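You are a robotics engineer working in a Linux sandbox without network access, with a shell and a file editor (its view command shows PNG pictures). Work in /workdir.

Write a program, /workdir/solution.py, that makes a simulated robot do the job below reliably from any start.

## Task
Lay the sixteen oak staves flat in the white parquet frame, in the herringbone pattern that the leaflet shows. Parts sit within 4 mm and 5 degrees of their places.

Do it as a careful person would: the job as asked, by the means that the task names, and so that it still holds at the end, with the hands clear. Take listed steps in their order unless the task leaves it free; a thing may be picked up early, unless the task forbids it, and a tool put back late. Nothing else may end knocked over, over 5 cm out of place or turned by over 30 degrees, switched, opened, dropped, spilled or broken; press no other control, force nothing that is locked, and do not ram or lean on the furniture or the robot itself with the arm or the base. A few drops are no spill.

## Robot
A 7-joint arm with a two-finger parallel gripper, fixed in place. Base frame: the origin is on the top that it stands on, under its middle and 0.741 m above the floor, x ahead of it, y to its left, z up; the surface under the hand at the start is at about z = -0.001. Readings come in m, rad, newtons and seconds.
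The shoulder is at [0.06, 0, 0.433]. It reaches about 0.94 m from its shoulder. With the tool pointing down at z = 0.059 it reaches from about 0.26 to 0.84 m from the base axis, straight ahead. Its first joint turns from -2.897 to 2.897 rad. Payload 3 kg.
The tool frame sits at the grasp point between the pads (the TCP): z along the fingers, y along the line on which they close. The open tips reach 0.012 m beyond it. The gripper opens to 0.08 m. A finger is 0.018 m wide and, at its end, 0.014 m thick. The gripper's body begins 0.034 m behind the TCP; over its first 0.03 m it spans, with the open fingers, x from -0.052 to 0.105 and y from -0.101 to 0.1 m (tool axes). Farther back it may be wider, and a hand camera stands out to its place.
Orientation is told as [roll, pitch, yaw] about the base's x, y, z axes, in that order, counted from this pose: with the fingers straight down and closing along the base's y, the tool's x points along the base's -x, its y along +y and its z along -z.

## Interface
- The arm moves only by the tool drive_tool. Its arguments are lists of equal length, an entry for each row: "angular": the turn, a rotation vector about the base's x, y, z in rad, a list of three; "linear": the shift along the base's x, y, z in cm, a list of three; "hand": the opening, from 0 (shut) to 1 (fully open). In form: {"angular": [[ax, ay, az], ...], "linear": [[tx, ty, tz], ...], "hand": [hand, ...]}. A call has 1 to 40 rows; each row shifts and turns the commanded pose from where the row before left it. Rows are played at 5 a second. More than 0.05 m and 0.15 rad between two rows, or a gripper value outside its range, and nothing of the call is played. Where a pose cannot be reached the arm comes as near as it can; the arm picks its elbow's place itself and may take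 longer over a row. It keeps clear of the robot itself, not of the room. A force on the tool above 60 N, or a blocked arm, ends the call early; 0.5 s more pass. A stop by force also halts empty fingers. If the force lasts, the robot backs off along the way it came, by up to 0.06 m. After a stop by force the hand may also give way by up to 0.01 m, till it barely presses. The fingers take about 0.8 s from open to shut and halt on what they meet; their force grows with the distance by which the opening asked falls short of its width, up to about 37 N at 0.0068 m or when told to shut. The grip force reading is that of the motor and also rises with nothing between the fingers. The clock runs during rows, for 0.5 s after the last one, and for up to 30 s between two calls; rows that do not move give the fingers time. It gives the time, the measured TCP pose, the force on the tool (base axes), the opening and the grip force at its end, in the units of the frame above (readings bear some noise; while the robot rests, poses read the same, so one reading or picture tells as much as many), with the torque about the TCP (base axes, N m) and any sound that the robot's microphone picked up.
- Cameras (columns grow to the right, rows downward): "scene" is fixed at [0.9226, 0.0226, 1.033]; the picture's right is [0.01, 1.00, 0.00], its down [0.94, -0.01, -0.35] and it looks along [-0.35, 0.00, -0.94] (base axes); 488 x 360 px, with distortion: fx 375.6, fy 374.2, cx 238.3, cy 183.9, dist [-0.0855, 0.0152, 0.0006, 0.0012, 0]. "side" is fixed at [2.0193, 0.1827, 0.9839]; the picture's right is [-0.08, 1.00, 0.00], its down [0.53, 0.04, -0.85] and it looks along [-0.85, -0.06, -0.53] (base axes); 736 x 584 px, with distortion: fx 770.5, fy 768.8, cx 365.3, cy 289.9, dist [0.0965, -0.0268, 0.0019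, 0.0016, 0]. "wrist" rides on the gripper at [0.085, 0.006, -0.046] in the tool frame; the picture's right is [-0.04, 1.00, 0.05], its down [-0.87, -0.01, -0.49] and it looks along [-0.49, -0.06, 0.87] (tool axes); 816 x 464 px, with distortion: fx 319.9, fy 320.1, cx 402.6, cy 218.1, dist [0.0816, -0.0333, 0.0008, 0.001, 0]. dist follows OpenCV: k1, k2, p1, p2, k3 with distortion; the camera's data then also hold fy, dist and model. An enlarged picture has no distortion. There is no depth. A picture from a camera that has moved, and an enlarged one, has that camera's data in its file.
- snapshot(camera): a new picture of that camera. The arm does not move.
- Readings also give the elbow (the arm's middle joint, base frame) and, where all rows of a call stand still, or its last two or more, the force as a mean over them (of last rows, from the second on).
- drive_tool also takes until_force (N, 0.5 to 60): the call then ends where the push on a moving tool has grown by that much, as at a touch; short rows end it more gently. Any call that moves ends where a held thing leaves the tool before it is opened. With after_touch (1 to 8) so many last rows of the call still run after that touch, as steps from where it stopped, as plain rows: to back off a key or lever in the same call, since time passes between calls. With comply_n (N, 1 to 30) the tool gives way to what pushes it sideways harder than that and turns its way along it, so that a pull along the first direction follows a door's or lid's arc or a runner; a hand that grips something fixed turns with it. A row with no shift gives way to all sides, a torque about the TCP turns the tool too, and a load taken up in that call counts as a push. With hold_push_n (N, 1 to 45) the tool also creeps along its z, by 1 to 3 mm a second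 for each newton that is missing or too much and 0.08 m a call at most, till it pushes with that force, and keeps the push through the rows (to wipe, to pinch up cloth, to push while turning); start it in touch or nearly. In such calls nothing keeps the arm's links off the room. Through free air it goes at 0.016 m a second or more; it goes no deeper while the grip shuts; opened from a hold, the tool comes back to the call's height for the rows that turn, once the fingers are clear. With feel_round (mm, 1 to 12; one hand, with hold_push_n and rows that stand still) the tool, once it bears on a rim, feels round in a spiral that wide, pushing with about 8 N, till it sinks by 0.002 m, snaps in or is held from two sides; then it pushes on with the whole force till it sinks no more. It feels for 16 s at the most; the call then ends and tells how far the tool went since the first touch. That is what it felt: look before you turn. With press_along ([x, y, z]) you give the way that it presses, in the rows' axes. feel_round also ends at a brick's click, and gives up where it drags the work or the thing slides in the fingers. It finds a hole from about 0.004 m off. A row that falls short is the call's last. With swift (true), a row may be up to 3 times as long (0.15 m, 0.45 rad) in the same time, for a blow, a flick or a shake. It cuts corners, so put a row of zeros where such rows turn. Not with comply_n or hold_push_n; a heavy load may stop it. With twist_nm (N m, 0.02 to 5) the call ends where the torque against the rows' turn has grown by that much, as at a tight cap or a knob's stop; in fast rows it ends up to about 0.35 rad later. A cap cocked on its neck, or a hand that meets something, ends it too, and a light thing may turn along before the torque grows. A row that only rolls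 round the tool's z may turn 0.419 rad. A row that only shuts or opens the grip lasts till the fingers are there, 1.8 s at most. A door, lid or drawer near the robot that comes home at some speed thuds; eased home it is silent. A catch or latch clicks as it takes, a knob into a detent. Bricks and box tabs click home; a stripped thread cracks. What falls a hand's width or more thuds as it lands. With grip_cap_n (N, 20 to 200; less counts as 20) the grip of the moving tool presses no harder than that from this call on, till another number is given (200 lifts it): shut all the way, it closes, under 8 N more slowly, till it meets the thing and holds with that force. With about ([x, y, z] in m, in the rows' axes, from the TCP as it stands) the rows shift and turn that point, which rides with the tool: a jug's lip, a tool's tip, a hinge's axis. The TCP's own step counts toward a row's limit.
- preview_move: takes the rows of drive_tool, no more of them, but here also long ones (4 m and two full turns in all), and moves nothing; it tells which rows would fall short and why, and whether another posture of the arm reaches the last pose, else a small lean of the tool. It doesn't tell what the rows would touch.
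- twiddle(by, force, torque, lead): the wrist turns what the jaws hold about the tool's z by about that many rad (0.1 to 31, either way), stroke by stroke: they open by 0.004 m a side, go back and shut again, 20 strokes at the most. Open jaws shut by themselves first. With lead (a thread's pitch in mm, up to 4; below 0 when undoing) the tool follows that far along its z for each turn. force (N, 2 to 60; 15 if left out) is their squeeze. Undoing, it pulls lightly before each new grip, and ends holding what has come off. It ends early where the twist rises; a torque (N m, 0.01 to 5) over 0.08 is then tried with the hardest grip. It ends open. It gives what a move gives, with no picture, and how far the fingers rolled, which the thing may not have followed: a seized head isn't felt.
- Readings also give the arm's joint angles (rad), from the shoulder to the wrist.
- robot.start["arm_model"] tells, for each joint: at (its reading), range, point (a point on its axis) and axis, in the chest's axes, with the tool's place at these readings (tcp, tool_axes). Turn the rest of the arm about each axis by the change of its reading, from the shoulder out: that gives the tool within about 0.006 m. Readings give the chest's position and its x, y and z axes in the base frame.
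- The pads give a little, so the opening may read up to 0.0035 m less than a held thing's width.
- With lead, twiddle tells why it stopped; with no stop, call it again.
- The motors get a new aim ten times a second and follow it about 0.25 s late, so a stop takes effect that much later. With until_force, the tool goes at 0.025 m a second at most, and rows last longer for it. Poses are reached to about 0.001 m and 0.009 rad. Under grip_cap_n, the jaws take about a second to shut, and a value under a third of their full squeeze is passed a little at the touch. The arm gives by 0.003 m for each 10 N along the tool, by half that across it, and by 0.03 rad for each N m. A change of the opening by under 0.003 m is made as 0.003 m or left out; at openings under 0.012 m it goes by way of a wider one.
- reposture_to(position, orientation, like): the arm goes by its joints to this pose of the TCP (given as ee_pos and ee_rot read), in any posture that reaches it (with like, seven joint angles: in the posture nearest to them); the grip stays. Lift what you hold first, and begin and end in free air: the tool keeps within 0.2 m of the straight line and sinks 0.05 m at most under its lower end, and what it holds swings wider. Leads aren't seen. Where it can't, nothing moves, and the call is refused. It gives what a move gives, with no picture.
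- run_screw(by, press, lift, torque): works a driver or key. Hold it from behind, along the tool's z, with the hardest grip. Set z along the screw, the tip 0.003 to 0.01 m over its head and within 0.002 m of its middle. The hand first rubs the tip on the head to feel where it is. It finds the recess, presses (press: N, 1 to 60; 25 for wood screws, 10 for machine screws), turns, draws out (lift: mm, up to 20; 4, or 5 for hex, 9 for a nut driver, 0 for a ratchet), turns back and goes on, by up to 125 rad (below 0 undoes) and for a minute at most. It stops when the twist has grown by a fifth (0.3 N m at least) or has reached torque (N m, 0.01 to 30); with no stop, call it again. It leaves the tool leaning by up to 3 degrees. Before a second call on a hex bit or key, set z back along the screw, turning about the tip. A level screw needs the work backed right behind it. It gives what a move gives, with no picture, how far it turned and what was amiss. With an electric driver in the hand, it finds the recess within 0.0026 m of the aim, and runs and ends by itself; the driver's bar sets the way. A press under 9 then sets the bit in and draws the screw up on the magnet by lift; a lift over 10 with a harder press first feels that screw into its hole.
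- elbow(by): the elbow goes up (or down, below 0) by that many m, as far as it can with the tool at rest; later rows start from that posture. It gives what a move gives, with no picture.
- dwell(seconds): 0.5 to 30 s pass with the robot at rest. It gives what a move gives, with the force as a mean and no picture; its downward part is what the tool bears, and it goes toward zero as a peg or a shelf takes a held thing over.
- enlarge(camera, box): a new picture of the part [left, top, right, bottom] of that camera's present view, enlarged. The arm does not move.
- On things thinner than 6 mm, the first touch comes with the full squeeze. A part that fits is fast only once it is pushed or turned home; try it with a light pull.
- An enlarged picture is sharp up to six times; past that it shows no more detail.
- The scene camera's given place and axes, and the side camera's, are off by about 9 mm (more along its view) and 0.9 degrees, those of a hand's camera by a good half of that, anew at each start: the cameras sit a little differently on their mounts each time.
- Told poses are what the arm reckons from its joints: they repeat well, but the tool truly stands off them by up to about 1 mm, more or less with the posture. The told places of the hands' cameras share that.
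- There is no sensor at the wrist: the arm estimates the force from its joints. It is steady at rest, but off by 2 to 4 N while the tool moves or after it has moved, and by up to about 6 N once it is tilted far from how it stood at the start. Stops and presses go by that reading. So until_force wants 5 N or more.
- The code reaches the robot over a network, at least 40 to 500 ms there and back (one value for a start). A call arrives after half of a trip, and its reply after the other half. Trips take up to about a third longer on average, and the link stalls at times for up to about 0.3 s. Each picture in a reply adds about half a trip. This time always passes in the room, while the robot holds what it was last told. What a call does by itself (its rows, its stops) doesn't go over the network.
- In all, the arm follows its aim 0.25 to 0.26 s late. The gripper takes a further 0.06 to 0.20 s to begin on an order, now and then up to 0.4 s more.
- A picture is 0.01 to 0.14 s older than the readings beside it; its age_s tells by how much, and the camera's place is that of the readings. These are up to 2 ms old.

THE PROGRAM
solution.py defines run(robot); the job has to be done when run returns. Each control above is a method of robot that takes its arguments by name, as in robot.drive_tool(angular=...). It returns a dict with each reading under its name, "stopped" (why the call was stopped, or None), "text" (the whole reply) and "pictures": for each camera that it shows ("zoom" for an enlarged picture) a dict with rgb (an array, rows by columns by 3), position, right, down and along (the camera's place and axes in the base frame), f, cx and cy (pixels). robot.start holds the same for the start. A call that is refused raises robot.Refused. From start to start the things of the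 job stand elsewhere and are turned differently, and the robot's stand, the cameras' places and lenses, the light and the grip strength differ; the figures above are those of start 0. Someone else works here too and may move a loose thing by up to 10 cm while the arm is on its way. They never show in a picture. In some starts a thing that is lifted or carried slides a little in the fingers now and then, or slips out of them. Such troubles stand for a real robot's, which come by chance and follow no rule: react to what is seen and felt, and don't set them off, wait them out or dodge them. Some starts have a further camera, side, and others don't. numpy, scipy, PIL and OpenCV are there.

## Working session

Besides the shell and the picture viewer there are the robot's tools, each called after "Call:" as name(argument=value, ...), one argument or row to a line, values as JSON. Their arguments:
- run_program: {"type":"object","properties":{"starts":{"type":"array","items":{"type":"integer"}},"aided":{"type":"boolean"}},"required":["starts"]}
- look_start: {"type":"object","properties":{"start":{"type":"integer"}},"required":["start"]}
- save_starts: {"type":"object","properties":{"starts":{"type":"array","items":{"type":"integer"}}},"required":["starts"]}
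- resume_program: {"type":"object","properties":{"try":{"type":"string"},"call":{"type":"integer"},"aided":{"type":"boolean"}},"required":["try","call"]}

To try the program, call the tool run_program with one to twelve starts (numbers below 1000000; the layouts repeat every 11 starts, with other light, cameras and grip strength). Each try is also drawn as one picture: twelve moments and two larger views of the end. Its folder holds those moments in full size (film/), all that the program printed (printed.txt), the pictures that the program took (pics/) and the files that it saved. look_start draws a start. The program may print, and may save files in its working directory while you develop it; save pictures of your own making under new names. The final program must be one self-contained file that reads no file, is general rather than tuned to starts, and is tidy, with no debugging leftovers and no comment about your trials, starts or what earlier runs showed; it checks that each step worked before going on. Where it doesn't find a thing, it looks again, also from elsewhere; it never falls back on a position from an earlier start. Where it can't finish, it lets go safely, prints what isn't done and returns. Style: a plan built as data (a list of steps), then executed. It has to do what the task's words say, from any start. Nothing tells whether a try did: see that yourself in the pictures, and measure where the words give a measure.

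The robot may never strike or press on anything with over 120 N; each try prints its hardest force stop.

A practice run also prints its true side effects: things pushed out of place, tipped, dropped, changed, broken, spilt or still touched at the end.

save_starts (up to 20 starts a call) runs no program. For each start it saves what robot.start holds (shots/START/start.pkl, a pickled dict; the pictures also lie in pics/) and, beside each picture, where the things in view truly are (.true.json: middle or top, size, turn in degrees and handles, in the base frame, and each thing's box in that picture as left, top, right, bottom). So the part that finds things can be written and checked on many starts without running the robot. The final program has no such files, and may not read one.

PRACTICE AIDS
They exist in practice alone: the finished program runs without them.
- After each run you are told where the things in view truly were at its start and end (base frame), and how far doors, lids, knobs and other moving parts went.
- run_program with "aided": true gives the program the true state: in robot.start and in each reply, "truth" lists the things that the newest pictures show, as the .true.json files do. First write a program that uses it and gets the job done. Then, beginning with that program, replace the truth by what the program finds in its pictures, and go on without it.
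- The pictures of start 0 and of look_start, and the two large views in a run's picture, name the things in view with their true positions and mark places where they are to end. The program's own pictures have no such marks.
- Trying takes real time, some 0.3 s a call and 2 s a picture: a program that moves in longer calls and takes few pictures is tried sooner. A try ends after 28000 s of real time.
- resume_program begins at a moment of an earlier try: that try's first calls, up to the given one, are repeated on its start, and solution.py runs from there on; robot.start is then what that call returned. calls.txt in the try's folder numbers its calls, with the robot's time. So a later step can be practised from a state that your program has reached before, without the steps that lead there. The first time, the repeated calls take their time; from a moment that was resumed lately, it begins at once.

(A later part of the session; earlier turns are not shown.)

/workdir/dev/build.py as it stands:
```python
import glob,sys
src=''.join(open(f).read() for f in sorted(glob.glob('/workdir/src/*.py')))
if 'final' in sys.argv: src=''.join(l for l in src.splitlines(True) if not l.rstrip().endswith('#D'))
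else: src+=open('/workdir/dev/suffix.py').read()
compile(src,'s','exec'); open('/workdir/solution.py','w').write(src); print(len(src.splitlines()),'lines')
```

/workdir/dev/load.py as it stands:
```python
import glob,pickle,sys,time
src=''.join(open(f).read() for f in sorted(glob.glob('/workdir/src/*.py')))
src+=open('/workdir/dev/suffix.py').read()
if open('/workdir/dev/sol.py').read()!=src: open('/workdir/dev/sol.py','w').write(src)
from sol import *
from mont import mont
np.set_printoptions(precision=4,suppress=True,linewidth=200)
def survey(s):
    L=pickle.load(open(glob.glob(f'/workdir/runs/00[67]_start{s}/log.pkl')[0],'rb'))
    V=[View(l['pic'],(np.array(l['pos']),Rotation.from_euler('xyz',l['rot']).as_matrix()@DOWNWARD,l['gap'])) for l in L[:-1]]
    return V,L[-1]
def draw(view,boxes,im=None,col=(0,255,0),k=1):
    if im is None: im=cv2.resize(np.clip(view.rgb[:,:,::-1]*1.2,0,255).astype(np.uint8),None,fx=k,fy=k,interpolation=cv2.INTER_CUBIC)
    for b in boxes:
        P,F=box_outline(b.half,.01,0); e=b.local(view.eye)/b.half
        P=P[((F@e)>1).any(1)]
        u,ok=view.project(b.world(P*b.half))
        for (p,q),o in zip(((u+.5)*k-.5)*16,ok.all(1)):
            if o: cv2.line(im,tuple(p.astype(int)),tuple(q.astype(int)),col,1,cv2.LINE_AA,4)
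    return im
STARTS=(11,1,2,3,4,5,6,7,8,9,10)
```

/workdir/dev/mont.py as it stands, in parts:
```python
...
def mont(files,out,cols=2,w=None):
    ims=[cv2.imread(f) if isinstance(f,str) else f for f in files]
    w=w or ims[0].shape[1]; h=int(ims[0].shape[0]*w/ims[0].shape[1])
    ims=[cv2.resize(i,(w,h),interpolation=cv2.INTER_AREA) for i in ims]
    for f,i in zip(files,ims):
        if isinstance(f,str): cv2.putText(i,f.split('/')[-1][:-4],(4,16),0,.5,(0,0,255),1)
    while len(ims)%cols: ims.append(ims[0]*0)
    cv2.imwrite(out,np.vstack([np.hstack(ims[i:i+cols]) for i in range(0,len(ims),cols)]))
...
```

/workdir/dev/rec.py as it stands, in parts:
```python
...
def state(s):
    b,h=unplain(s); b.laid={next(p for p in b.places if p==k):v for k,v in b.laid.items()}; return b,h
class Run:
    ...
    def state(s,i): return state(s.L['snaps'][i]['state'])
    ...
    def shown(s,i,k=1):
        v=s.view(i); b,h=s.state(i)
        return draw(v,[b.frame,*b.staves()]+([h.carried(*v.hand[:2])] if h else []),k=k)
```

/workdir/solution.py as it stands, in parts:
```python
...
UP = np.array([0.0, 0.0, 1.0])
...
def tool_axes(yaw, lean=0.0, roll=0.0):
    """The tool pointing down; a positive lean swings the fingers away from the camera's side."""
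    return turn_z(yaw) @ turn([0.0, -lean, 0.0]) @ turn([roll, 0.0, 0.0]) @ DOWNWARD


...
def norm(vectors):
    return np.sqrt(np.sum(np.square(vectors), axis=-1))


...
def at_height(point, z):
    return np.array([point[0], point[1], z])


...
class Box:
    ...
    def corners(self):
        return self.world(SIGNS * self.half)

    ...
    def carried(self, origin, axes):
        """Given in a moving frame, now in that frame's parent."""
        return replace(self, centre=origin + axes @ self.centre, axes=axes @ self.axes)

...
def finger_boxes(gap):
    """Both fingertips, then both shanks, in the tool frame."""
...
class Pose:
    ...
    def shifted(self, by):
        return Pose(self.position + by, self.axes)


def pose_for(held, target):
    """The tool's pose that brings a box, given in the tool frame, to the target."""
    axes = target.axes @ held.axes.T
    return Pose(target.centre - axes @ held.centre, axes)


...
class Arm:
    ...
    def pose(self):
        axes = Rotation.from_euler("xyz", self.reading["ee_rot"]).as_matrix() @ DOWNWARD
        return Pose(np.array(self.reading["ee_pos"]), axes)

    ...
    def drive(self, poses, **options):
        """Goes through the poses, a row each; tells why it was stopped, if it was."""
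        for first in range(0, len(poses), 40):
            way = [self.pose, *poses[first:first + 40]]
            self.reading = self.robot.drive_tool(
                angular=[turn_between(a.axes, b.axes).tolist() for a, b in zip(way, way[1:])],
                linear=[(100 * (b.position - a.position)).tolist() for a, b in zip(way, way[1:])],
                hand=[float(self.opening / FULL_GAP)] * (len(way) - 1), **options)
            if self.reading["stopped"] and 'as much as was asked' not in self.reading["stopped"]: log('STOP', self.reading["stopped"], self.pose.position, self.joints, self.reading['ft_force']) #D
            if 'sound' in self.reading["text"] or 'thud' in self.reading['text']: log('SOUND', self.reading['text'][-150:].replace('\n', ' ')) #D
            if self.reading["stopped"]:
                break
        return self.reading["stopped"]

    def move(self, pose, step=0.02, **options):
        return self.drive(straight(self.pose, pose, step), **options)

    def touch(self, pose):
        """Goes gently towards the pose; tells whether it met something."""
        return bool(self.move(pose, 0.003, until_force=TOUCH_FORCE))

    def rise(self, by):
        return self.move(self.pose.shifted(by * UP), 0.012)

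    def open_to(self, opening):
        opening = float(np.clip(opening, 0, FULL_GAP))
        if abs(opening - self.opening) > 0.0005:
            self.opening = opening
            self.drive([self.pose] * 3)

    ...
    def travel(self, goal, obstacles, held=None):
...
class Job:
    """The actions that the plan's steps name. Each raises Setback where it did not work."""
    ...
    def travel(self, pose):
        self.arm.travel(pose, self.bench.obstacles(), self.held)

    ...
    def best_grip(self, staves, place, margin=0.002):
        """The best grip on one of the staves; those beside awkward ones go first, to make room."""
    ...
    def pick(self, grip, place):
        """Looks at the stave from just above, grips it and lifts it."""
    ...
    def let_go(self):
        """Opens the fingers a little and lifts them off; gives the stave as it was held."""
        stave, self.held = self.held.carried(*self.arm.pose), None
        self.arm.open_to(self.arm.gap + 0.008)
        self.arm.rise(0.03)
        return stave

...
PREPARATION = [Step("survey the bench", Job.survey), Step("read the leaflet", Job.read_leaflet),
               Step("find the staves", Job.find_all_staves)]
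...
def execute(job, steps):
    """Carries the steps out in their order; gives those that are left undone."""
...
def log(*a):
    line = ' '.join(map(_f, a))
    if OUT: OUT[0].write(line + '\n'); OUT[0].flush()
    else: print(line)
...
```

```bash
cd /workdir/dev && python3 - <<'E'
from rec import *
for s in (0,8):
    r=Run(s); T=r.start['truth']
    print([t for t in T if 'stave' in t['name']][0])
    b,_=r.state(14)
    print([(x.cells,x.centre[:2].round(2).tolist(),round(x.yaw,1)) for x in b.loose], b.frame.centre,b.frame.yaw)
E
```

```text
{'name': 'short pale stave', 'centre': [0.293, -0.107, 0.01], 'size': [0.074, 0.036, 0.02], 'yaw': 131.0, 'tilt': 0, 'foot_top_z': [-0.001, 0.02]}
[(3, [0.8, 0.15], 2.4), (3, [0.57, 0.23], 2.5), (3, [0.45, -0.18], 1.9), (3, [0.32, -0.24], 2.1), (3, [0.84, 0.21], 2.7), (3, [0.33, -0.01], 2.2), (2, [0.7, 0.34], 2.6), (3, [0.7, 0.25], 2.6), (3, [0.72, 0.12], 1.9), (2, [0.39, -0.21], 2.2), (1, [0.58, 0.4], 2.5), (1, [0.66, 0.46], 1.1), (2, [0.23, -0.16], 1.7), (1, [0.17, -0.08], 2.4), (1, [0.22, -0.04], 2.3)] [0.5099 0.0668 0.0104] 0.8642794766212505
{'name': 'short pale stave', 'centre': [0.157, -0.253, 0.005], 'size': [0.082, 0.041, 0.023], 'yaw': 87.0, 'tilt': 0, 'foot_top_z': [-0.006, 0.016]}
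[(3, [0.02, -0.37], 1.5), (3, [0.21, -0.39], 1.4), (3, [0.23, -0.18], 1.5), (2, [0.76, -0.29], 1.3), (2, [0.13, -0.36], 1.4), (3, [0.68, -0.28], 1.2), (3, [0.65, -0.42], 1.5), (3, [0.61, -0.24], 1.4), (3, [0.59, -0.43], 1.5), (2, [0.04, -0.25], 1.6), (3, [0.73, -0.42], 2.0), (1, [0.63, -0.13], 0.1), (1, [0.11, -0.15], 1.7), (1, [0.23, -0.29], 2.7), (1, [0.71, -0.16], 1.1)] [ 0.4163 -0.2481  0.0057] -0.04342260447401821
```

```bash
cd /workdir && python3 dev/build.py && cat >> solution.py <<'E'

def _run(robot):
    job = Job(robot); execute(job, PREPARATION); arm, bench = job.arm, job.bench
    st = min(bench.loose, key=lambda s: norm(s.centre - [.63, -.13, 0]))
    job.pick(job.best_grip([st], None), None)
    tgt = replace(st, centre=at_height([.42, .2], st.centre[2]), axes=job.held.carried(*arm.pose).axes)
    tgt.centre = at_height([.62, .1], st.centre[2])
    p = pose_for(job.held, tgt); job.travel(p.shifted(.03 * UP)); arm.touch(p.shifted(-.004 * UP)); job.let_go()
    c = tgt.centre
    def where(c):
        arm.open_to(.08)
        job.travel(Pose(c + .08 * UP, tool_axes(1.57)))
        T = robot.snapshot(camera='wrist')['truth']
        return min((np.array(t['centre']) for t in T if 'stave' in t['name']), key=lambda x: norm(x - c))
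    tips = np.vstack([box.corners() for box in finger_boxes(0)[:2]])
    c = where(c); z = st.top
    for lean, roll, depth in ((-.5,0,2),(-.65,0,2),(-.8,0,2),(-.8,0,6),(-1,0,2),(-1,0,6),(-1,.3,2),(-1,.3,5),(-.8,.5,2),(0,.6,2),(.8,0,2),(-1,0,.7)):
        axes = tool_axes(1.57, lean, roll); k = tips @ axes.T
        p = Pose(at_height(c, z) - k[k[:, 2] < k[:, 2].min() + .001].mean(axis=0), axes)
        arm.open_to(0); arm.move(p.shifted(.04 * UP)); arm.move(p.shifted(.008 * UP)); arm.touch(p.shifted(-.008 * UP))
        sunk = arm.pose.position[2] - p.position[2]
        q = p.shifted((sunk - depth / 1000) * UP); arm.drive([q] * 3); f0 = arm.reading['ft_force']; z0 = arm.pose.position[2] - p.position[2]
        d = -1 if c[1] > .1 else 1
        arm.reading = robot.drive_tool(angular=[[0,0,0]] * 5, linear=[[0, .6 * d, 0]] * 5, hand=[0] * 5); f1 = arm.reading['ft_force']
        arm.rise(.04); n = where(c)
        log('EXP', lean, roll, depth, 'sunk', sunk * 1000, z0 * 1000, f0, f1, 'moved', (n - c) * 1000 * d); c = n
E
```

```text
1868 lines
```

Call:
run_program(
  starts=[8],
  aided=true,
)

```text
start 8: the program ran to its end; ended at 112 s after 44 calls; force stops 0; side effects: stave is still touched; picture: runs/012_start8/film.png
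truly, at the start (base frame, m): parquet frame middle [0.417, -0.249, 0.006], turned -2.0 degrees; short pale stave middle [0.157, -0.253, 0.005], turned 87.0 degrees; square pale stave middle [0.627, -0.134, 0.005], turned 96.0 degrees; long dark stave middle [0.233, -0.177, 0.005], turned 83.0 degrees; long dark stave middle [0.648, -0.426, 0.005], turned 85.0 degrees; long dark stave middle [0.025, -0.369, 0.005], turned -97.0 degrees; short dark stave middle [0.128, -0.359, 0.005], turned -101.0 degrees; square dark stave middle [0.227, -0.286, 0.005], turned 68.0 degrees; square pale stave middle [0.115, -0.155, 0.005], turned 96.0 degrees; short pale stave middle [0.04, -0.25, 0.005], turned 90.0 degrees; long pale stave middle [0.21, -0.389, 0.005], turned 79.0 degrees; long pale stave middle [0.679, -0.281, 0.005], turned -113.0 degrees; long pale stave middle [0.737, -0.417, 0.005], turned -63.0 degrees; long pale stave middle [0.591, -0.435, 0.005], turned 86.0 degrees; square dark stave middle [0.712, -0.158, 0.005], turned 63.0 degrees; short dark stave middle [0.766, -0.293, 0.005], turned 73.0 degrees
truly, at the end (base frame, m): parquet frame middle [0.417, -0.249, 0.006], turned -2.0 degrees; short pale stave middle [0.157, -0.253, 0.005], turned 87.0 degrees; square pale stave middle [0.627, -0.134, 0.052], turned 96.0 degrees; long dark stave middle [0.233, -0.177, 0.005], turned 83.0 degrees; long dark stave middle [0.648, -0.426, 0.005], turned 85.0 degrees; long dark stave middle [0.025, -0.369, 0.005], turned -97.0 degrees; short dark stave middle [0.128, -0.359, 0.005], turned -101.0 degrees; square dark stave middle [0.227, -0.286, 0.005], turned 68.0 degrees; square pale stave middle [0.115, -0.155, 0.005], turned 96.0 degrees; short pale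 stave middle [0.04, -0.25, 0.005], turned 90.0 degrees; long pale stave middle [0.21, -0.389, 0.005], turned 79.0 degrees; long pale stave middle [0.679, -0.281, 0.005], turned -113.0 degrees; long pale stave middle [0.737, -0.417, 0.005], turned -63.0 degrees; long pale stave middle [0.591, -0.435, 0.005], turned 86.0 degrees; square dark stave middle [0.712, -0.158, 0.005], turned 63.0 degrees; short dark stave middle [0.766, -0.293, 0.005], turned 73.0 degrees
CRASH
```

```bash
cd /workdir && grep -E "EXP|Error|File|SETB|STOP" runs/012_start8/out.txt
```

```text
  File "solution.py", line 1864, in run
  File "solution.py", line 1876, in _run
  File "solution.py", line 1480, in travel
  File "solution.py", line 1041, in travel
```

```bash
cd /workdir && sed -i 's/at_height(\[.62, .1\]/at_height([.74, -.05]/; s/d = -1 if c\[1\] > .1 else 1/d = -1 if c[1] > -.04 else 1/; s/job.travel(Pose(c + .08 \* UP, tool_axes(1.57)))/arm.move(Pose(c + .07 * UP, tool_axes(1.57)))/' solution.py
```

```text
(no output)
```

Call:
run_program(
  starts=[8],
  aided=true,
)

```text
start 8: the program ran to its end; ended at 271 s after 168 calls; force stops 0; side effects: humidifier tank tipped; humidifier tank was pushed out of place; humidifier tank was dropped, not set down; picture: runs/013_start8/film.png
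truly, at the start (base frame, m): parquet frame middle [0.417, -0.249, 0.006], turned -2.0 degrees; short pale stave middle [0.157, -0.253, 0.005], turned 87.0 degrees; square pale stave middle [0.627, -0.134, 0.005], turned 96.0 degrees; long dark stave middle [0.233, -0.177, 0.005], turned 83.0 degrees; long dark stave middle [0.648, -0.426, 0.005], turned 85.0 degrees; long dark stave middle [0.025, -0.369, 0.005], turned -97.0 degrees; short dark stave middle [0.128, -0.359, 0.005], turned -101.0 degrees; square dark stave middle [0.227, -0.286, 0.005], turned 68.0 degrees; square pale stave middle [0.115, -0.155, 0.005], turned 96.0 degrees; short pale stave middle [0.04, -0.25, 0.005], turned 90.0 degrees; long pale stave middle [0.21, -0.389, 0.005], turned 79.0 degrees; long pale stave middle [0.679, -0.281, 0.005], turned -113.0 degrees; long pale stave middle [0.737, -0.417, 0.005], turned -63.0 degrees; long pale stave middle [0.591, -0.435, 0.005], turned 86.0 degrees; square dark stave middle [0.712, -0.158, 0.005], turned 63.0 degrees; short dark stave middle [0.766, -0.293, 0.005], turned 73.0 degrees
truly, at the end (base frame, m): parquet frame middle [0.417, -0.249, 0.006], turned -2.0 degrees; short pale stave middle [0.157, -0.253, 0.005], turned 87.0 degrees; square pale stave middle [0.738, -0.038, 0.005], turned 91.0 degrees; long dark stave middle [0.233, -0.177, 0.005], turned 83.0 degrees; long dark stave middle [0.648, -0.426, 0.005], turned 85.0 degrees; long dark stave middle [0.025, -0.369, 0.005], turned -97.0 degrees; short dark stave middle [0.128, -0.359, 0.005], turned -101.0 degrees; square dark stave middle [0.227, -0.286, 0.005], turned 68.0 degrees; square pale stave middle [0.115, -0.155, 0.005], turned 96.0 degrees; short pale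 stave middle [0.04, -0.25, 0.005], turned 90.0 degrees; long pale stave middle [0.21, -0.389, 0.005], turned 79.0 degrees; long pale stave middle [0.679, -0.281, 0.005], turned -113.0 degrees; long pale stave middle [0.737, -0.417, 0.005], turned -63.0 degrees; long pale stave middle [0.591, -0.435, 0.005], turned 86.0 degrees; square dark stave middle [0.709, -0.191, 0.005], turned 63.0 degrees; short dark stave middle [0.766, -0.293, 0.005], turned 73.0 degrees
```

```bash
cd /workdir && grep -E "EXP|Error|File|SETB|STOP" runs/013_start8/out.txt
```

```text
EXP -0.5 0 2 sunk 21.1 24.9 [1.8 -1.8 9.3] [0.9 -3.7 14.2] moved [0.000 0.000 0.000]
EXP -0.65 0 2 sunk -0.379 -0.379 [-0.8 1.8 9.5] [1.8 -1.2 4.5] moved [0.0 29.0 0.0]
EXP -0.8 0 2 sunk -0.196 -0.196 [1.2 0.8 4.1] [1.3 2.7 -1.2] moved [1.0 6.0 -0.0]
EXP -0.8 0 6 sunk -0.396 -0.496 [-0.8 3.0 12.1] [-0.7 2.3 8.8] moved [-0.0 8.0 -0.0]
EXP -1 0 2 sunk -0.137 -0.437 [1.8 1.4 2.9] [0.5 2.7 -1.5] moved [1.0 6.0 -0.0]
EXP -1 0 6 sunk -0.0366 -0.637 [1.2 1.4 12.2] [1.2 0.7 -1.0] moved [0.0 2.0 0.0]
EXP -1 0.3 2 sunk -0.682 -0.782 [1.2 0.9 4.5] [0.0 4.1 5.1] moved [1.0 30.0 -0.0]
EXP -1 0.3 5 sunk -0.782 -0.682 [-1.7 0.6 11.1] [0.3 0.4 9.4] moved [0.0 31.0 0.0]
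EXP -0.8 0.5 2 sunk 32.7 32.6 [-0.7 1.5 1.1] [0.6 1.3 0.1] moved [-0.000 -0.000 -0.000]
EXP 0 0.6 2 sunk 33.5 33.2 [-1.1 0.2 1.9] [-0.2 -0.1 1.4] moved [-0.000 -0.000 -0.000]
EXP 0.8 0 2 sunk 12.7 15.9 [0.9 -0.8 7.7] [-0.3 1.6 10.4] moved [-0.000 -0.000 -0.000]
EXP -1 0 0.7 sunk -0.137 -0.0366 [1.1 1.7 2.3] [-0.3 2.5 -1.0] moved [-0.000 -0.000 -0.000]
```

View /workdir/runs/013_start8/film.png

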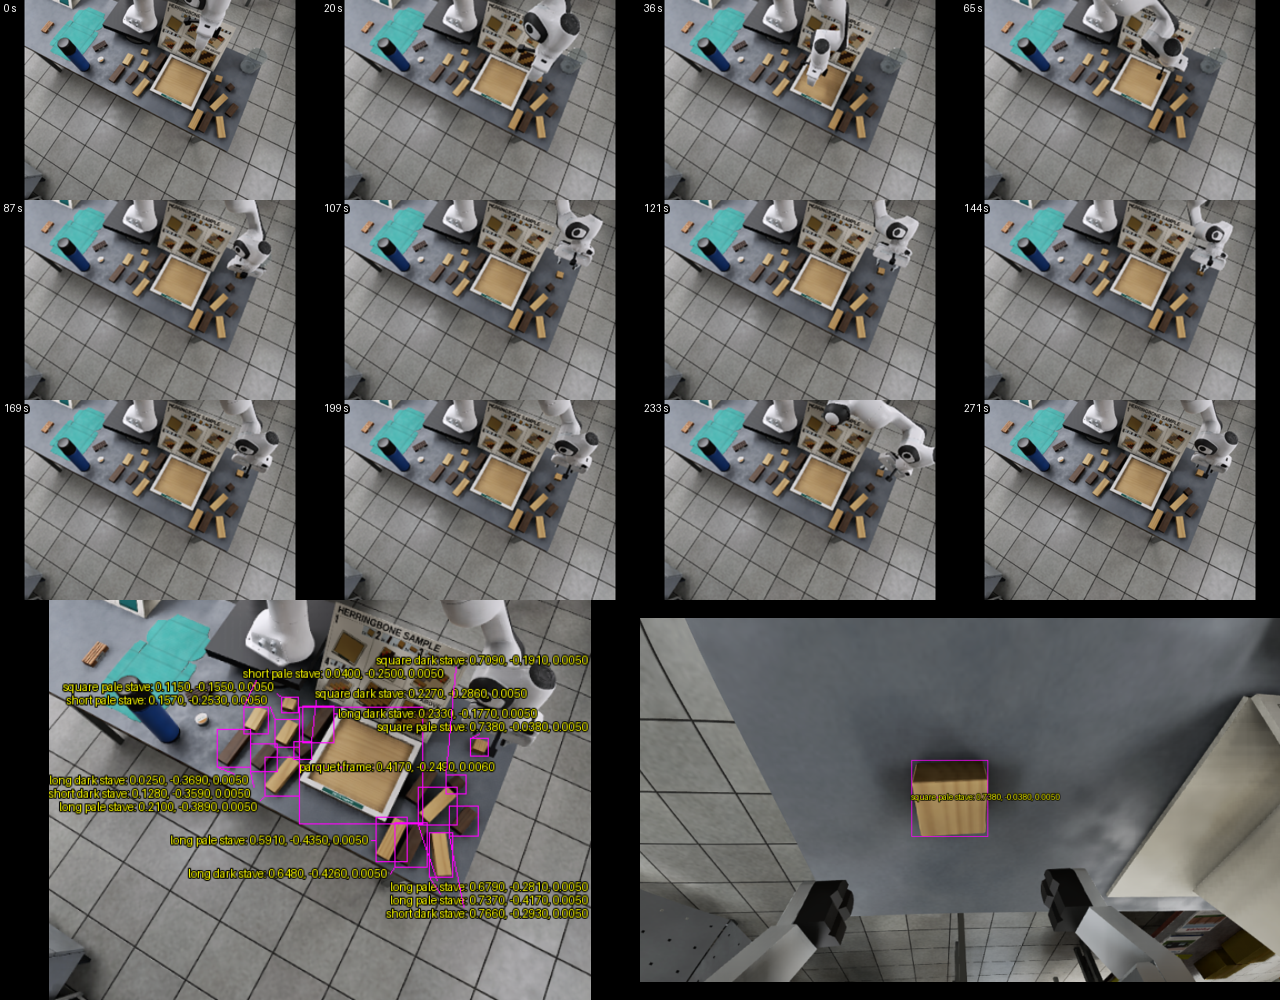

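```bash
cd /workdir; ls shots; ls shots/8 shots/8/pics; python3 -c "
import json
d=json.load(open('shots/8/pics/000_scene.true.json')); print(type(d), list(d)[:5]); 
for k in d: print(k, str(d[k])[:300])"; ls runs/013_start8/film
```

```text
0
1
10
11
12
13
14
15
16
17
18
19
2
3
4
5
6
7
8
9
shots/8:
pics
start.pkl

shots/8/pics:
000_scene.json
000_scene.png
000_scene.true.json
000_side.json
000_side.png
000_side.true.json
000_wrist.json
000_wrist.png
000_wrist.true.json
<class 'dict'> ['time_s', 'things']
time_s 0.0
things [{'name': 'parquet frame', 'centre': [0.417, -0.249, 0.006], 'size': [0.286, 0.286, 0.025], 'yaw': -2.0, 'tilt': 0, 'foot_top_z': [-0.006, 0.019], 'box': [225, 96, 336, 201]}, {'name': 'short pale stave', 'centre': [0.157, -0.253, 0.005], 'size': [0.082, 0.041, 0.023], 'yaw': 87.0, 'tilt': 0, 'foot_
00_0s.png
01_20s.png
02_36s.png
03_65s.png
04_87s.png
05_107s.png
06_121s.png
07_144s.png
08_169s.png
09_199s.png
10_233s.png
11_271s.png
```

```bash
cd /workdir/dev && nproc && grep -B3 -A4 -E "pic (43|48)$" ../runs/011_start2/out.txt | cut -c1-170; echo; sed -n '/column 2, row 3/,/STEP/p' ../runs/011_start3/out.txt | grep -v frame | cut -c1-170 | head -40; grep -B6 -A3 "did not close" ../runs/011_start3/out.txt | cut -c1-170
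python3 - <<'E'
from rec import *
r=Run('011_start2'); q=Run('011_start3')
mont([r.shown(43),r.shown(48),q.shown(22),q.shown(31)],'/workdir/view/m.png',2,816)
E
```

```text
2
 see square pale stave [-0.018 -0.223 -0.000] [-0.0 -0.0 -1.1] 1 0.00518 1
grain square pale stave 24.3 0.209
 grip square pale stave [0.279 0.132 0.002] 0.0625 -1.01 [-0.459 -0.266 -0.310]
  pic 43
 see square pale stave [0.359 -0.602 -0.282] [-0.474 -0.031 -0.049] 1 -0.19 1
 see square pale stave [0.341 -0.166 -0.021] [-0.329 0.009 0.058] 1 -0.185 1
SETBACK the square pale stave does not sit in the fingers as expected 470 44 None
 park [0.562 0.353 0.002]
--
 see square pale stave [0.799 0.022 0.000] [-0.000 0.000 0.611] 1 0.0635 1
grain square pale stave 0.0109 14.4
 grip square pale stave [0.574 0.345 0.002] 0.0625 -1.01 [-0.005 -0.583 -0.510]
  pic 48
 see square pale stave [-0.089 0.078 0.455] [-1.1 -0.1 -0.0] 1 -0.182 1
 see square pale stave [-0.090 -0.630 0.009] [-1.3 -0.1 -0.0] 0.929 -0.171 1
SETBACK the square pale stave does not sit in the fingers as expected 514 49 None
END 514 69

STEP lay the long dark stave at column 2, row 3 197 23
  pic 22
 see long dark stave [-8.1 3.6 0.0] [0.0 0.0 2.4] 0.278 -0.0309 0
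SETBACK the long dark stave is not where it was 203 23 None
  pic 23
  pic 24
  pic 25
 see long dark stave [-0.254 0.162 -0.000] [0.000 0.000 -0.060] 1 -0.317 1
 grip long dark stave [0.421 -0.154 0.002] 0.0625 -0.75 [-0.442 0.541 0.164]
  pic 26
 see long dark stave [-0.268 -0.375 -0.342] [-0.043 0.218 0.023] 1 -0.369 1
 see long dark stave [-0.299 -0.413 -0.031] [0.385 0.076 -0.072] 1 -0.36 1
 insert [-0.8 161.4 -81.1 1.4] h 21.9 8.04 err [0.404 -0.719] [-0.039 -0.067 0.012] [2.0 -0.5 1.7]
  pic 27
 see long dark stave [-0.572 0.566 -0.020] [-0.255 0.093 -0.034] 1 -0.353 1
 see long dark stave [-0.572 0.571 -0.023] [-0.242 0.102 -0.028] 1 -0.352 1
 insert [-0.8 161.4 -81.1 1.4] h 21.3 7.89 err [1.3 -1.1] [0.165 0.386 -0.450] [-0.8 0.9 -0.4]
  pic 28
 see long dark stave [-0.291 0.082 0.089] [0.259 -0.305 0.102] 1 -0.373 0.999
 see long dark stave [-0.271 0.069 -0.062] [-0.109 -0.265 0.113] 1 -0.362 0.998
 insert [-0.8 161.4 -81.1 1.4] h 21.1 7.76 err [0.9 -0.9] [0.028 0.248 0.156] [-1.5 -0.6 0.2]
  pic 29
 see long dark stave [0.580 -0.081 -0.189] [0.350 -0.181 -0.090] 1 -0.377 1
 see long dark stave [0.559 -0.060 -0.033] [-0.016 -0.265 -0.070] 1 -0.378 1
 insert [-0.8 161.4 -81.1 1.4] h 21.4 7.76 err [0.9 0.2] [-0.179 0.254 0.014] [0.200 0.400 -0.100]
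  pic 30
 see long dark stave [0.380 -0.009 0.038] [0.098 0.024 0.112] 1 -0.379 1
 see long dark stave [0.390 -0.015 -0.004] [-0.118 0.064 0.097] 1 -0.373 1
 insert [-0.8 161.4 -81.1 1.4] h 21.5 7.8 err [0.804 -0.349] [0.122 -0.269 -0.009] [2.8 -0.1 0.1]
  pic 31
 see long dark stave [0.083 -0.098 0.119] [0.214 -0.066 -0.093] 1 -0.35 1
 see long dark stave [0.105 -0.098 -0.094] [0.136 0.051 -0.092] 1 -0.355 0.999
 insert [-0.8 161.4 -81.1 1.4] h 21.5 7.65 err [0.518 -0.701] [0.066 -0.131 -0.088] [1.9 0.5 0.5]
SETBACK the long dark stave does not go into its slot 259 32 None
 park [0.393 -0.025 0.002]
  pic 32
 see long dark stave [-1.1 0.4 0.0] [-0.000 0.000 0.269] 1 -0.304 1
 grip long dark stave [0.394 -0.026 0.002] 0.0625 -0.75 [-0.466 0.240 -0.135]
  pic 33
 see long dark stave [-0.383 0.424 0.272] [-0.400 0.118 -0.007] 1 -0.365 0.997
 drag square dark stave [0.303 0.007 0.002] [0.011 -0.017 0.000] [0.030 -0.000 0.000] True -0.535 [-0.9 4.0 6.3] None
  pic 75
  pic 76
 see square dark stave [-0.055 -0.052 -0.000] [-0.000 -0.000 -0.263] 1 -0.274 1
grain square dark stave 9.85 1.93
 grip square dark stave [0.313 -0.008 0.002] 0.0625 -7.65 [0.8 0.6 18.9]
SETBACK the fingers did not close on the square dark stave 916 77 None
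  pic 77
  pic 78
 frame [-0.317 -0.452 -0.004] -0.0699 52 52
```

View /workdir/view/m.png

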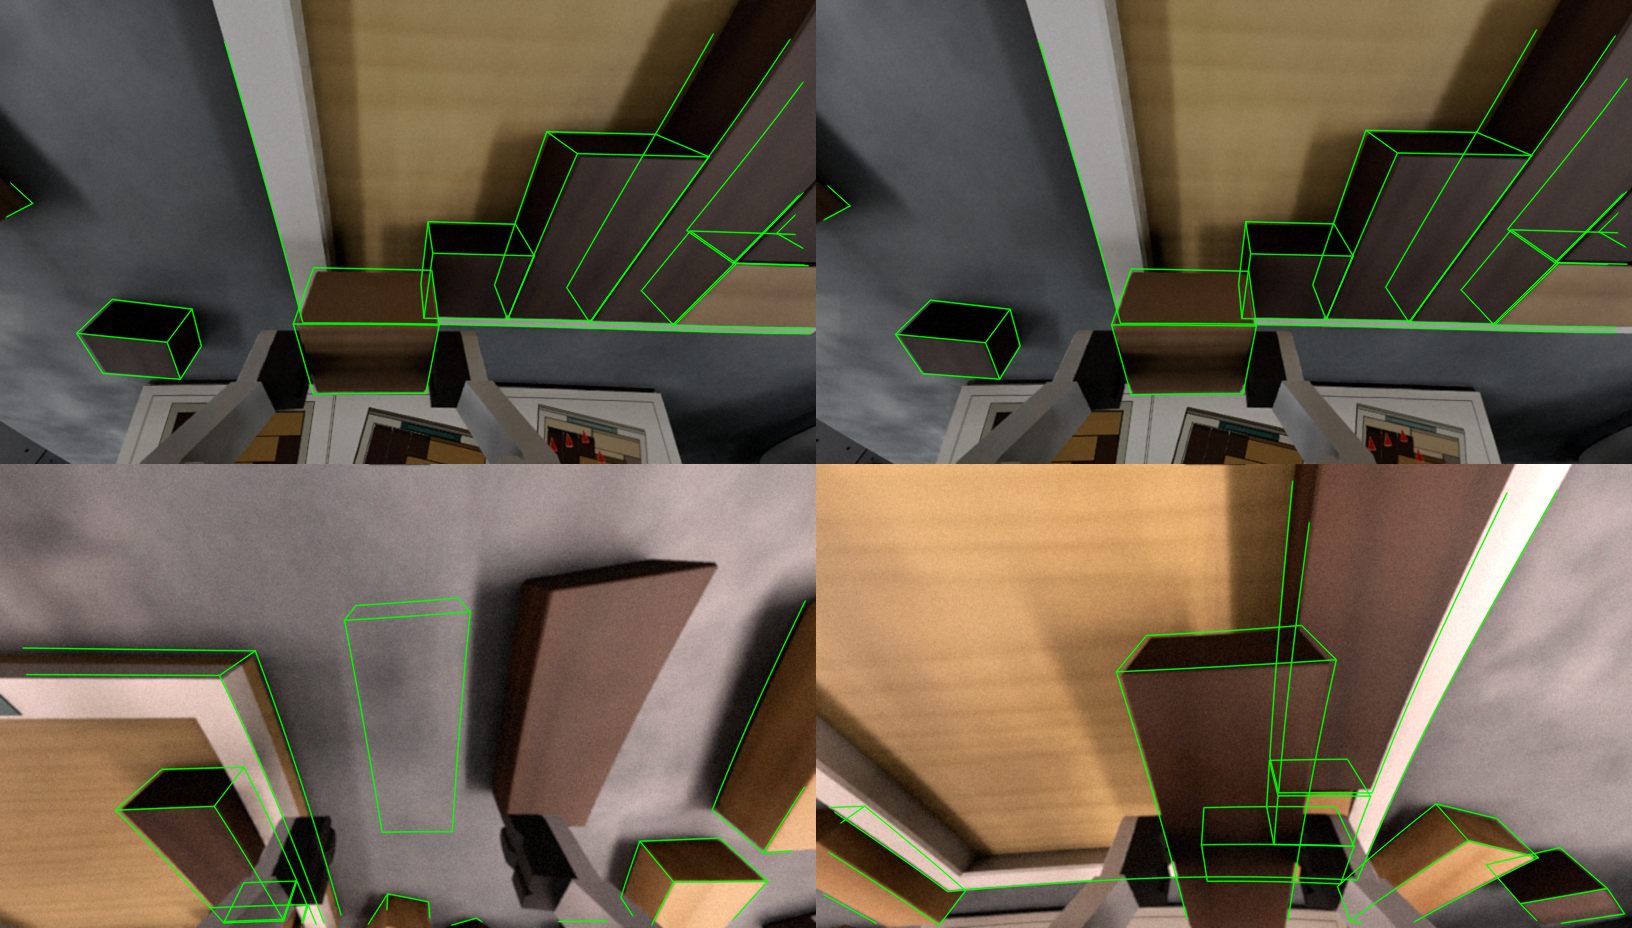

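```bash
cd /workdir/dev && grep -n -E "STEP|laid|insert|home|calib| frame" ../runs/011_start3/out.txt | sed -n 2,44p | cut -c1-150
python3 - <<'E'
from rec import *
q=Run('011_start3')
mont([q.shown(i,2)[560:928,480:1400] for i in (21,26,31,33)]+[q.shown(23,1),q.shown(34,1)],'/workdir/view/m.png',2,800)
E
```

```text
11:calibrate 9 [-0.8 4.4 11.0 4.5 -2.4 -0.3] [0.526 0.118 0.003] 0.824 1 1
14:calibrate 11 [-0.8 4.4 10.9 4.1 -2.4 -0.3] [0.526 0.118 0.003] 0.824 1 0.977
16:STEP read the leaflet 57 5
19:STEP find the staves 66.3 5
21:STEP lay the short pale stave at column 1, row 6 66.3 21
28: frame [-0.000 0.233 -0.062] 0.0805 7 7
29: insert [-0.8 161.4 -201.5 0.8] h -0.0392 7.96 err [0.044 0.024] [-0.179 0.118 -0.111] [-1.0 -0.2 -0.8]
30: home [0.334 -0.057] [-1.0 -0.1 -0.5]
32: frame [0.000 0.060 -0.012] -0.11 17 17
34: laid [-1.3 0.9] -0.0062 proud -0.381
35:STEP lay the square pale stave at column 1, row 5 123 22
45: frame [-0.000 0.324 0.007] 0.0501 11 11
46: insert [-0.8 201.5 -161.4 1.4] h 14.6 15 err [-0.308 -0.277] [-0.007 -0.032 -0.028] [1.3 -1.2 -0.2]
47: home [0.624 -0.174] [1.1 -3.3 -1.1]
49: frame [-0.001 -0.239 -0.148] 0.000614 9 9
51: laid [-0.4 1.5] 0 proud -0.181
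52:STEP lay the long dark stave at column 1, row 2 164 23
59: frame [-1.0 -1.9 -0.2] 0.386 17 17
60: insert [-0.8 201.5 -40.9 2.0] h 0.0366 7.53 err [0.454 -0.636] [-0.049 -0.048 0.341] [-0.8 0.7 1.3]
61: home [0.754 -0.844] [2.4 -0.4 -0.4]
63: frame [0.9 1.1 -0.5] -0.389 30 30
65: laid [-0.328 -0.171] 0.185 proud -0.281
66:STEP lay the long dark stave at column 2, row 3 197 23
72: frame [-0.0 1.0 -0.1] 0.0337 71 71
79: frame [-0.244 -0.805 -0.645] -0.0112 26 26
80: insert [-0.8 161.4 -81.1 1.4] h 21.9 8.04 err [0.404 -0.719] [-0.039 -0.067 0.012] [2.0 -0.5 1.7]
84: frame [-0.021 0.025 -0.305] -0.079 27 27
85: insert [-0.8 161.4 -81.1 1.4] h 21.3 7.89 err [1.3 -1.1] [0.165 0.386 -0.450] [-0.8 0.9 -0.4]
89: frame [0.234 0.098 -0.322] 0.021 27 27
90: insert [-0.8 161.4 -81.1 1.4] h 21.1 7.76 err [0.9 -0.9] [0.028 0.248 0.156] [-1.5 -0.6 0.2]
94: frame [-0.203 0.018 -0.398] 0.0132 26 26
95: insert [-0.8 161.4 -81.1 1.4] h 21.4 7.76 err [0.9 0.2] [-0.179 0.254 0.014] [0.200 0.400 -0.100]
99: frame [0.052 0.213 -0.336] 0.00929 26 26
100: insert [-0.8 161.4 -81.1 1.4] h 21.5 7.8 err [0.804 -0.349] [0.122 -0.269 -0.009] [2.8 -0.1 0.1]
104: frame [-0.111 0.087 -0.320] -0.0139 26 26
105: insert [-0.8 161.4 -81.1 1.4] h 21.5 7.65 err [0.518 -0.701] [0.066 -0.131 -0.088] [1.9 0.5 0.5]
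114: frame [0.010 -0.223 -0.221] -0.0183 26 26
115: insert [-0.8 161.4 -81.1 1.4] h 21.4 8.34 err [0.024 -0.614] [0.006 0.033 -0.089] [-1.9 0.0 0.3]
119: frame [0.078 0.122 -0.332] 0.0183 26 26
120: insert [-0.8 161.4 -81.1 1.4] h 21.1 8.38 err [0.770 -0.483] [0.045 0.079 -0.162] [0.6 1.3 1.2]
124: frame [-0.133 -0.254 -0.413] 0.0175 27 27
125: insert [-0.8 161.4 -81.1 1.4] h 7.77 8.27 err [0.412 -0.290] [0.144 -0.029 -0.121] [-0.8 1.4 -0.5]
126: home [0.209 0.220] [0.5 1.1 -1.6]
```

View /workdir/view/m.png

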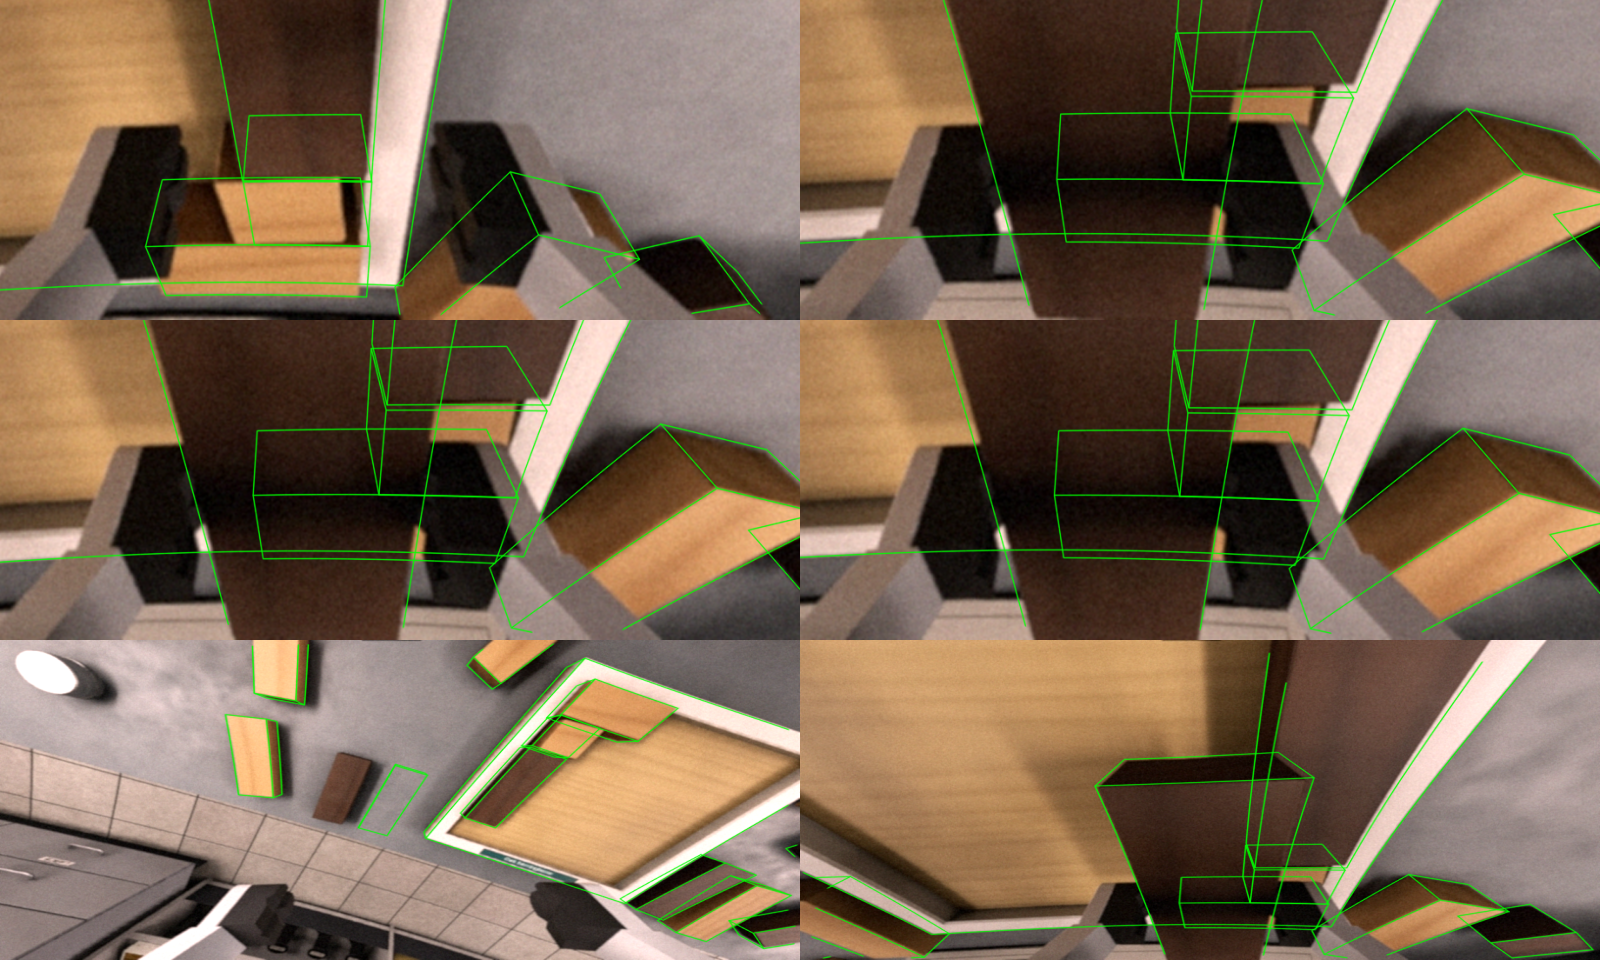

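```bash
cd /workdir/dev && sed -n 36,51p ../runs/011_start3/out.txt | cut -c1-150
python3 - <<'E'
from rec import *
import re
q=Run('011_start3')
mont([q.shown(i,2)[400:928,380:1300] for i in (17,18)],'/workdir/view/m.png',2,800)
# all in-hand and inspect results
for d in sorted(glob.glob('/workdir/runs/011_*')):
    L=open(d+'/out.txt').read().splitlines(); out=[]
    for i,l in enumerate(L):
        if l.startswith(' see'):
            n=[float(x) for x in re.findall(r'-?\d+\.?\d*(?:e-\d+)?',l)]
            pic=next(x for x in L[i::-1] if x.startswith('  pic'))
            kind='insp' if L[i+1].startswith(' laid') else 'held' if L[i+1].startswith((' see',' frame')) else 'other'
            if n[6]<.85 or (kind!='other' and (norm(np.array(n[:3]))>1.8 or norm(np.array(n[3:6]))>2)): print(d[-1],pic,kind,l[5:110])
E
```

```text
  pic 15
 see square pale stave [1.0 -0.4 -0.0] [0.000 -0.000 -0.469] 0.95 0.171 1
grain square pale stave 4.67 -0.154
  pic 16
 see square pale stave [-0.473 0.378 0.000] [-0.0 -0.0 -1.5] 1 0.179 1
grain square pale stave 8.92 0.283
 grip square pale stave [0.624 0.276 0.002] 0.16 -1.15 [0.9 0.2 0.6]
  pic 17
 see square pale stave [-0.5 0.2 5.5] [0.1 -12.5 0.1] 0.857 0.0542 1
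 frame [-0.000 0.324 0.007] 0.0501 11 11
 insert [-0.8 201.5 -161.4 1.4] h 14.6 15 err [-0.308 -0.277] [-0.007 -0.032 -0.028] [1.3 -1.2 -0.2]
 home [0.624 -0.174] [1.1 -3.3 -1.1]
  pic 18
 frame [-0.001 -0.239 -0.148] 0.000614 9 9
 see square pale stave [-2.5 -1.8 -0.0] [-0.000 -0.000 0.560] 0.556 0.168 1
 laid [-0.4 1.5] 0 proud -0.181
1   pic 12 held short pale stave [-1.5 -1.2 0.0] [0.6 1.1 -0.5] 0.81 -0.00806 1
1   pic 70 insp short dark stave [1.4 0.5 0.0] [-0.000 -0.000 -0.046] 0.786 -0.37 1
2   pic 25 insp long dark stave [-0.7 -2.1 0.0] [-0.000 0.000 0.138] 1 -0.421 1
3   pic 17 held square pale stave [-0.5 0.2 5.5] [0.1 -12.5 0.1] 0.857 0.0542 1
3   pic 18 insp square pale stave [-2.5 -1.8 -0.0] [-0.000 -0.000 0.560] 0.556 0.168 1
3   pic 22 other long dark stave [-8.1 3.6 0.0] [0.0 0.0 2.4] 0.278 -0.0309 0
4   pic 19 insp long dark stave [-1.0 0.5 -0.0] [0.000 -0.000 0.635] 0.722 -0.0678 1
4   pic 29 held short dark stave [-0.1 0.5 1.2] [-0.1 -2.1 -0.1] 1 -0.294 1
4   pic 52 insp long pale stave [0.9 0.7 -0.0] [-0.000 0.000 0.466] 0.833 0.342 1
4   pic 60 insp square dark stave [0.005 0.432 0.000] [0.000 -0.000 0.179] 0.765 -0.148 1
4   pic 62 held short dark stave [0.6 0.6 1.4] [0.0 -2.4 -0.2] 1 -0.144 1
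4   pic 68 insp long dark stave [0.402 0.180 0.000] [0.000 -0.000 0.119] 0.844 -0.089 1
5   pic 12 held short pale stave [1.0 -0.0 1.6] [0.2 2.3 -0.6] 0.857 0.146 0.996
5   pic 13 insp short pale stave [-1.5 1.5 0.0] [-0.0 -0.0 1.0] 0.962 0.209 1
5   pic 14 insp short pale stave [0.6 -2.4 0.0] [-0.000 -0.000 -0.255] 1 0.269 1
5   pic 28 held short dark stave [0.4 0.3 -3.3] [-0.013 -0.360 -0.104] 1 -0.375 1
```

View /workdir/view/m.png

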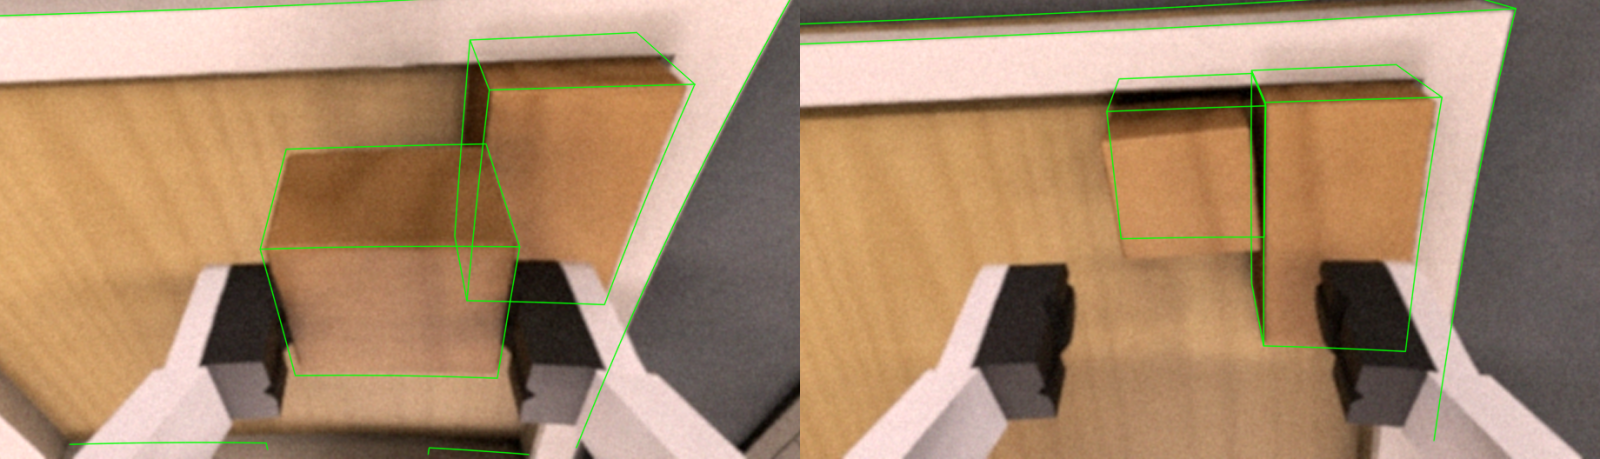

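```bash
cd /workdir && head -c 400 runs/011_start0/calls.txt; echo; grep -n -i -E "short|could not|cannot" runs/011_start[03]/calls.txt | head; grep -A12 "^ skim" runs/011_start0/out.txt | sed -n 9,13p | cut -c1-200; grep -h -A3 "^short" runs/011_start[1-4]/out.txt | cut -c1-220| head -20; grep -h "^noway" runs/011_*/out.txt | cut -c1-250 | uniq | head -6; ls runs/011_start0; sed -n 1,40p src/c_leaflet.py
```

```text
1 3.7 s reposture_to
2 6.7 s drive_tool
3 7.1 s snapshot
4 9.5 s reposture_to
5 12.6 s drive_tool
6 13.1 s snapshot
7 15.0 s reposture_to
8 18.2 s drive_tool
9 18.7 s snapshot
10 20.5 s reposture_to
11 23.6 s drive_tool
12 24.1 s snapshot
13 28.1 s drive_tool
14 28.5 s snapshot
15 30.3 s reposture_to
16 33.1 s drive_tool
17 33.5 s snapshot
18 38.8 s drive_tool
19 39.2 s snapshot
20 41.6 s repostur
elbow: [0.2992, -0.13, 0.614]
joints allow a turn about the 
SETBACK the hand did not get over the stave 250 20 None
  pic 20
  pic 21
short [0.261 -0.173 0.045] [2.4 0.0 0.0] [-1.0 0.6 0.0 2.6 -2.2 0.0 -1.2] time: 534.2
ee_pos: [0.2627, -0.1734, 0.0639]
ee_rot: [0.0, -0.001, 2.421]
ft_force: [0.4, -0.3, -0.6]
noway [0.263 -0.173 0.064] [2.4 0.0 0.0] [-1.0 0.6 0.0 2.6 -2.2 0.0 -1.2] [0.261 -0.173 0.045] [2.4 0.0 0.0] 0.0552 [0.032 0.014]
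noway [0.207 -0.205 0.067] [-1.4 -0.0 -0.0] [-0.2 0.6 -0.4 2.7 2.1 0.2 -1.2] [0.219 -0.210 0.054] [-1.5 -0.0 0.0] 0.04 [0.020 0.030]
calls.txt
film
film.png
log.pkl
out.txt
pics
printed.txt
solution.py
# ---------------------------------------------------------------- the leaflet

SHEET_LEAN = np.radians(30)
# The "from above" drawing: its middle and its side, in widths of the sheet from the sheet's middle.
DRAWING_AT = np.array([0.321, -0.203, 0.0])
DRAWING_SIDE = 0.217


@dataclass(frozen=True)
class Place:
    """A stave's place in the pattern: its first cell, and whether it runs along the frame's x."""
    column: int
    row: int
    cells: int
    pale: bool
    across: bool

    @property
    def span(self):
        return np.array([self.cells, 1] if self.across else [1, self.cells])

    @property
    def middle(self):
        """In cells from the middle of the frame."""
        return np.array([self.column, self.row]) + (self.span - CELLS) / 2

    @property
    def kind(self):
        return stave_name(self.cells, self.pale)

    @property
    def name(self):
        return f"{self.kind} at column {self.column + 1}, row {self.row + 1}"


def sheet_box(frame, x, y, yaw, width, lean=SHEET_LEAN):
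    axes = frame.axes @ turn_z(yaw) @ turn([np.pi / 2 - lean, 0, 0])
    half = np.array([width, width / np.sqrt(2), 0.0002]) / 2
    return Box(at_height(frame.world([x, y, 0]), frame.bottom) + axes[:, 1] * (half[1] + 0.006), axes, half)
```

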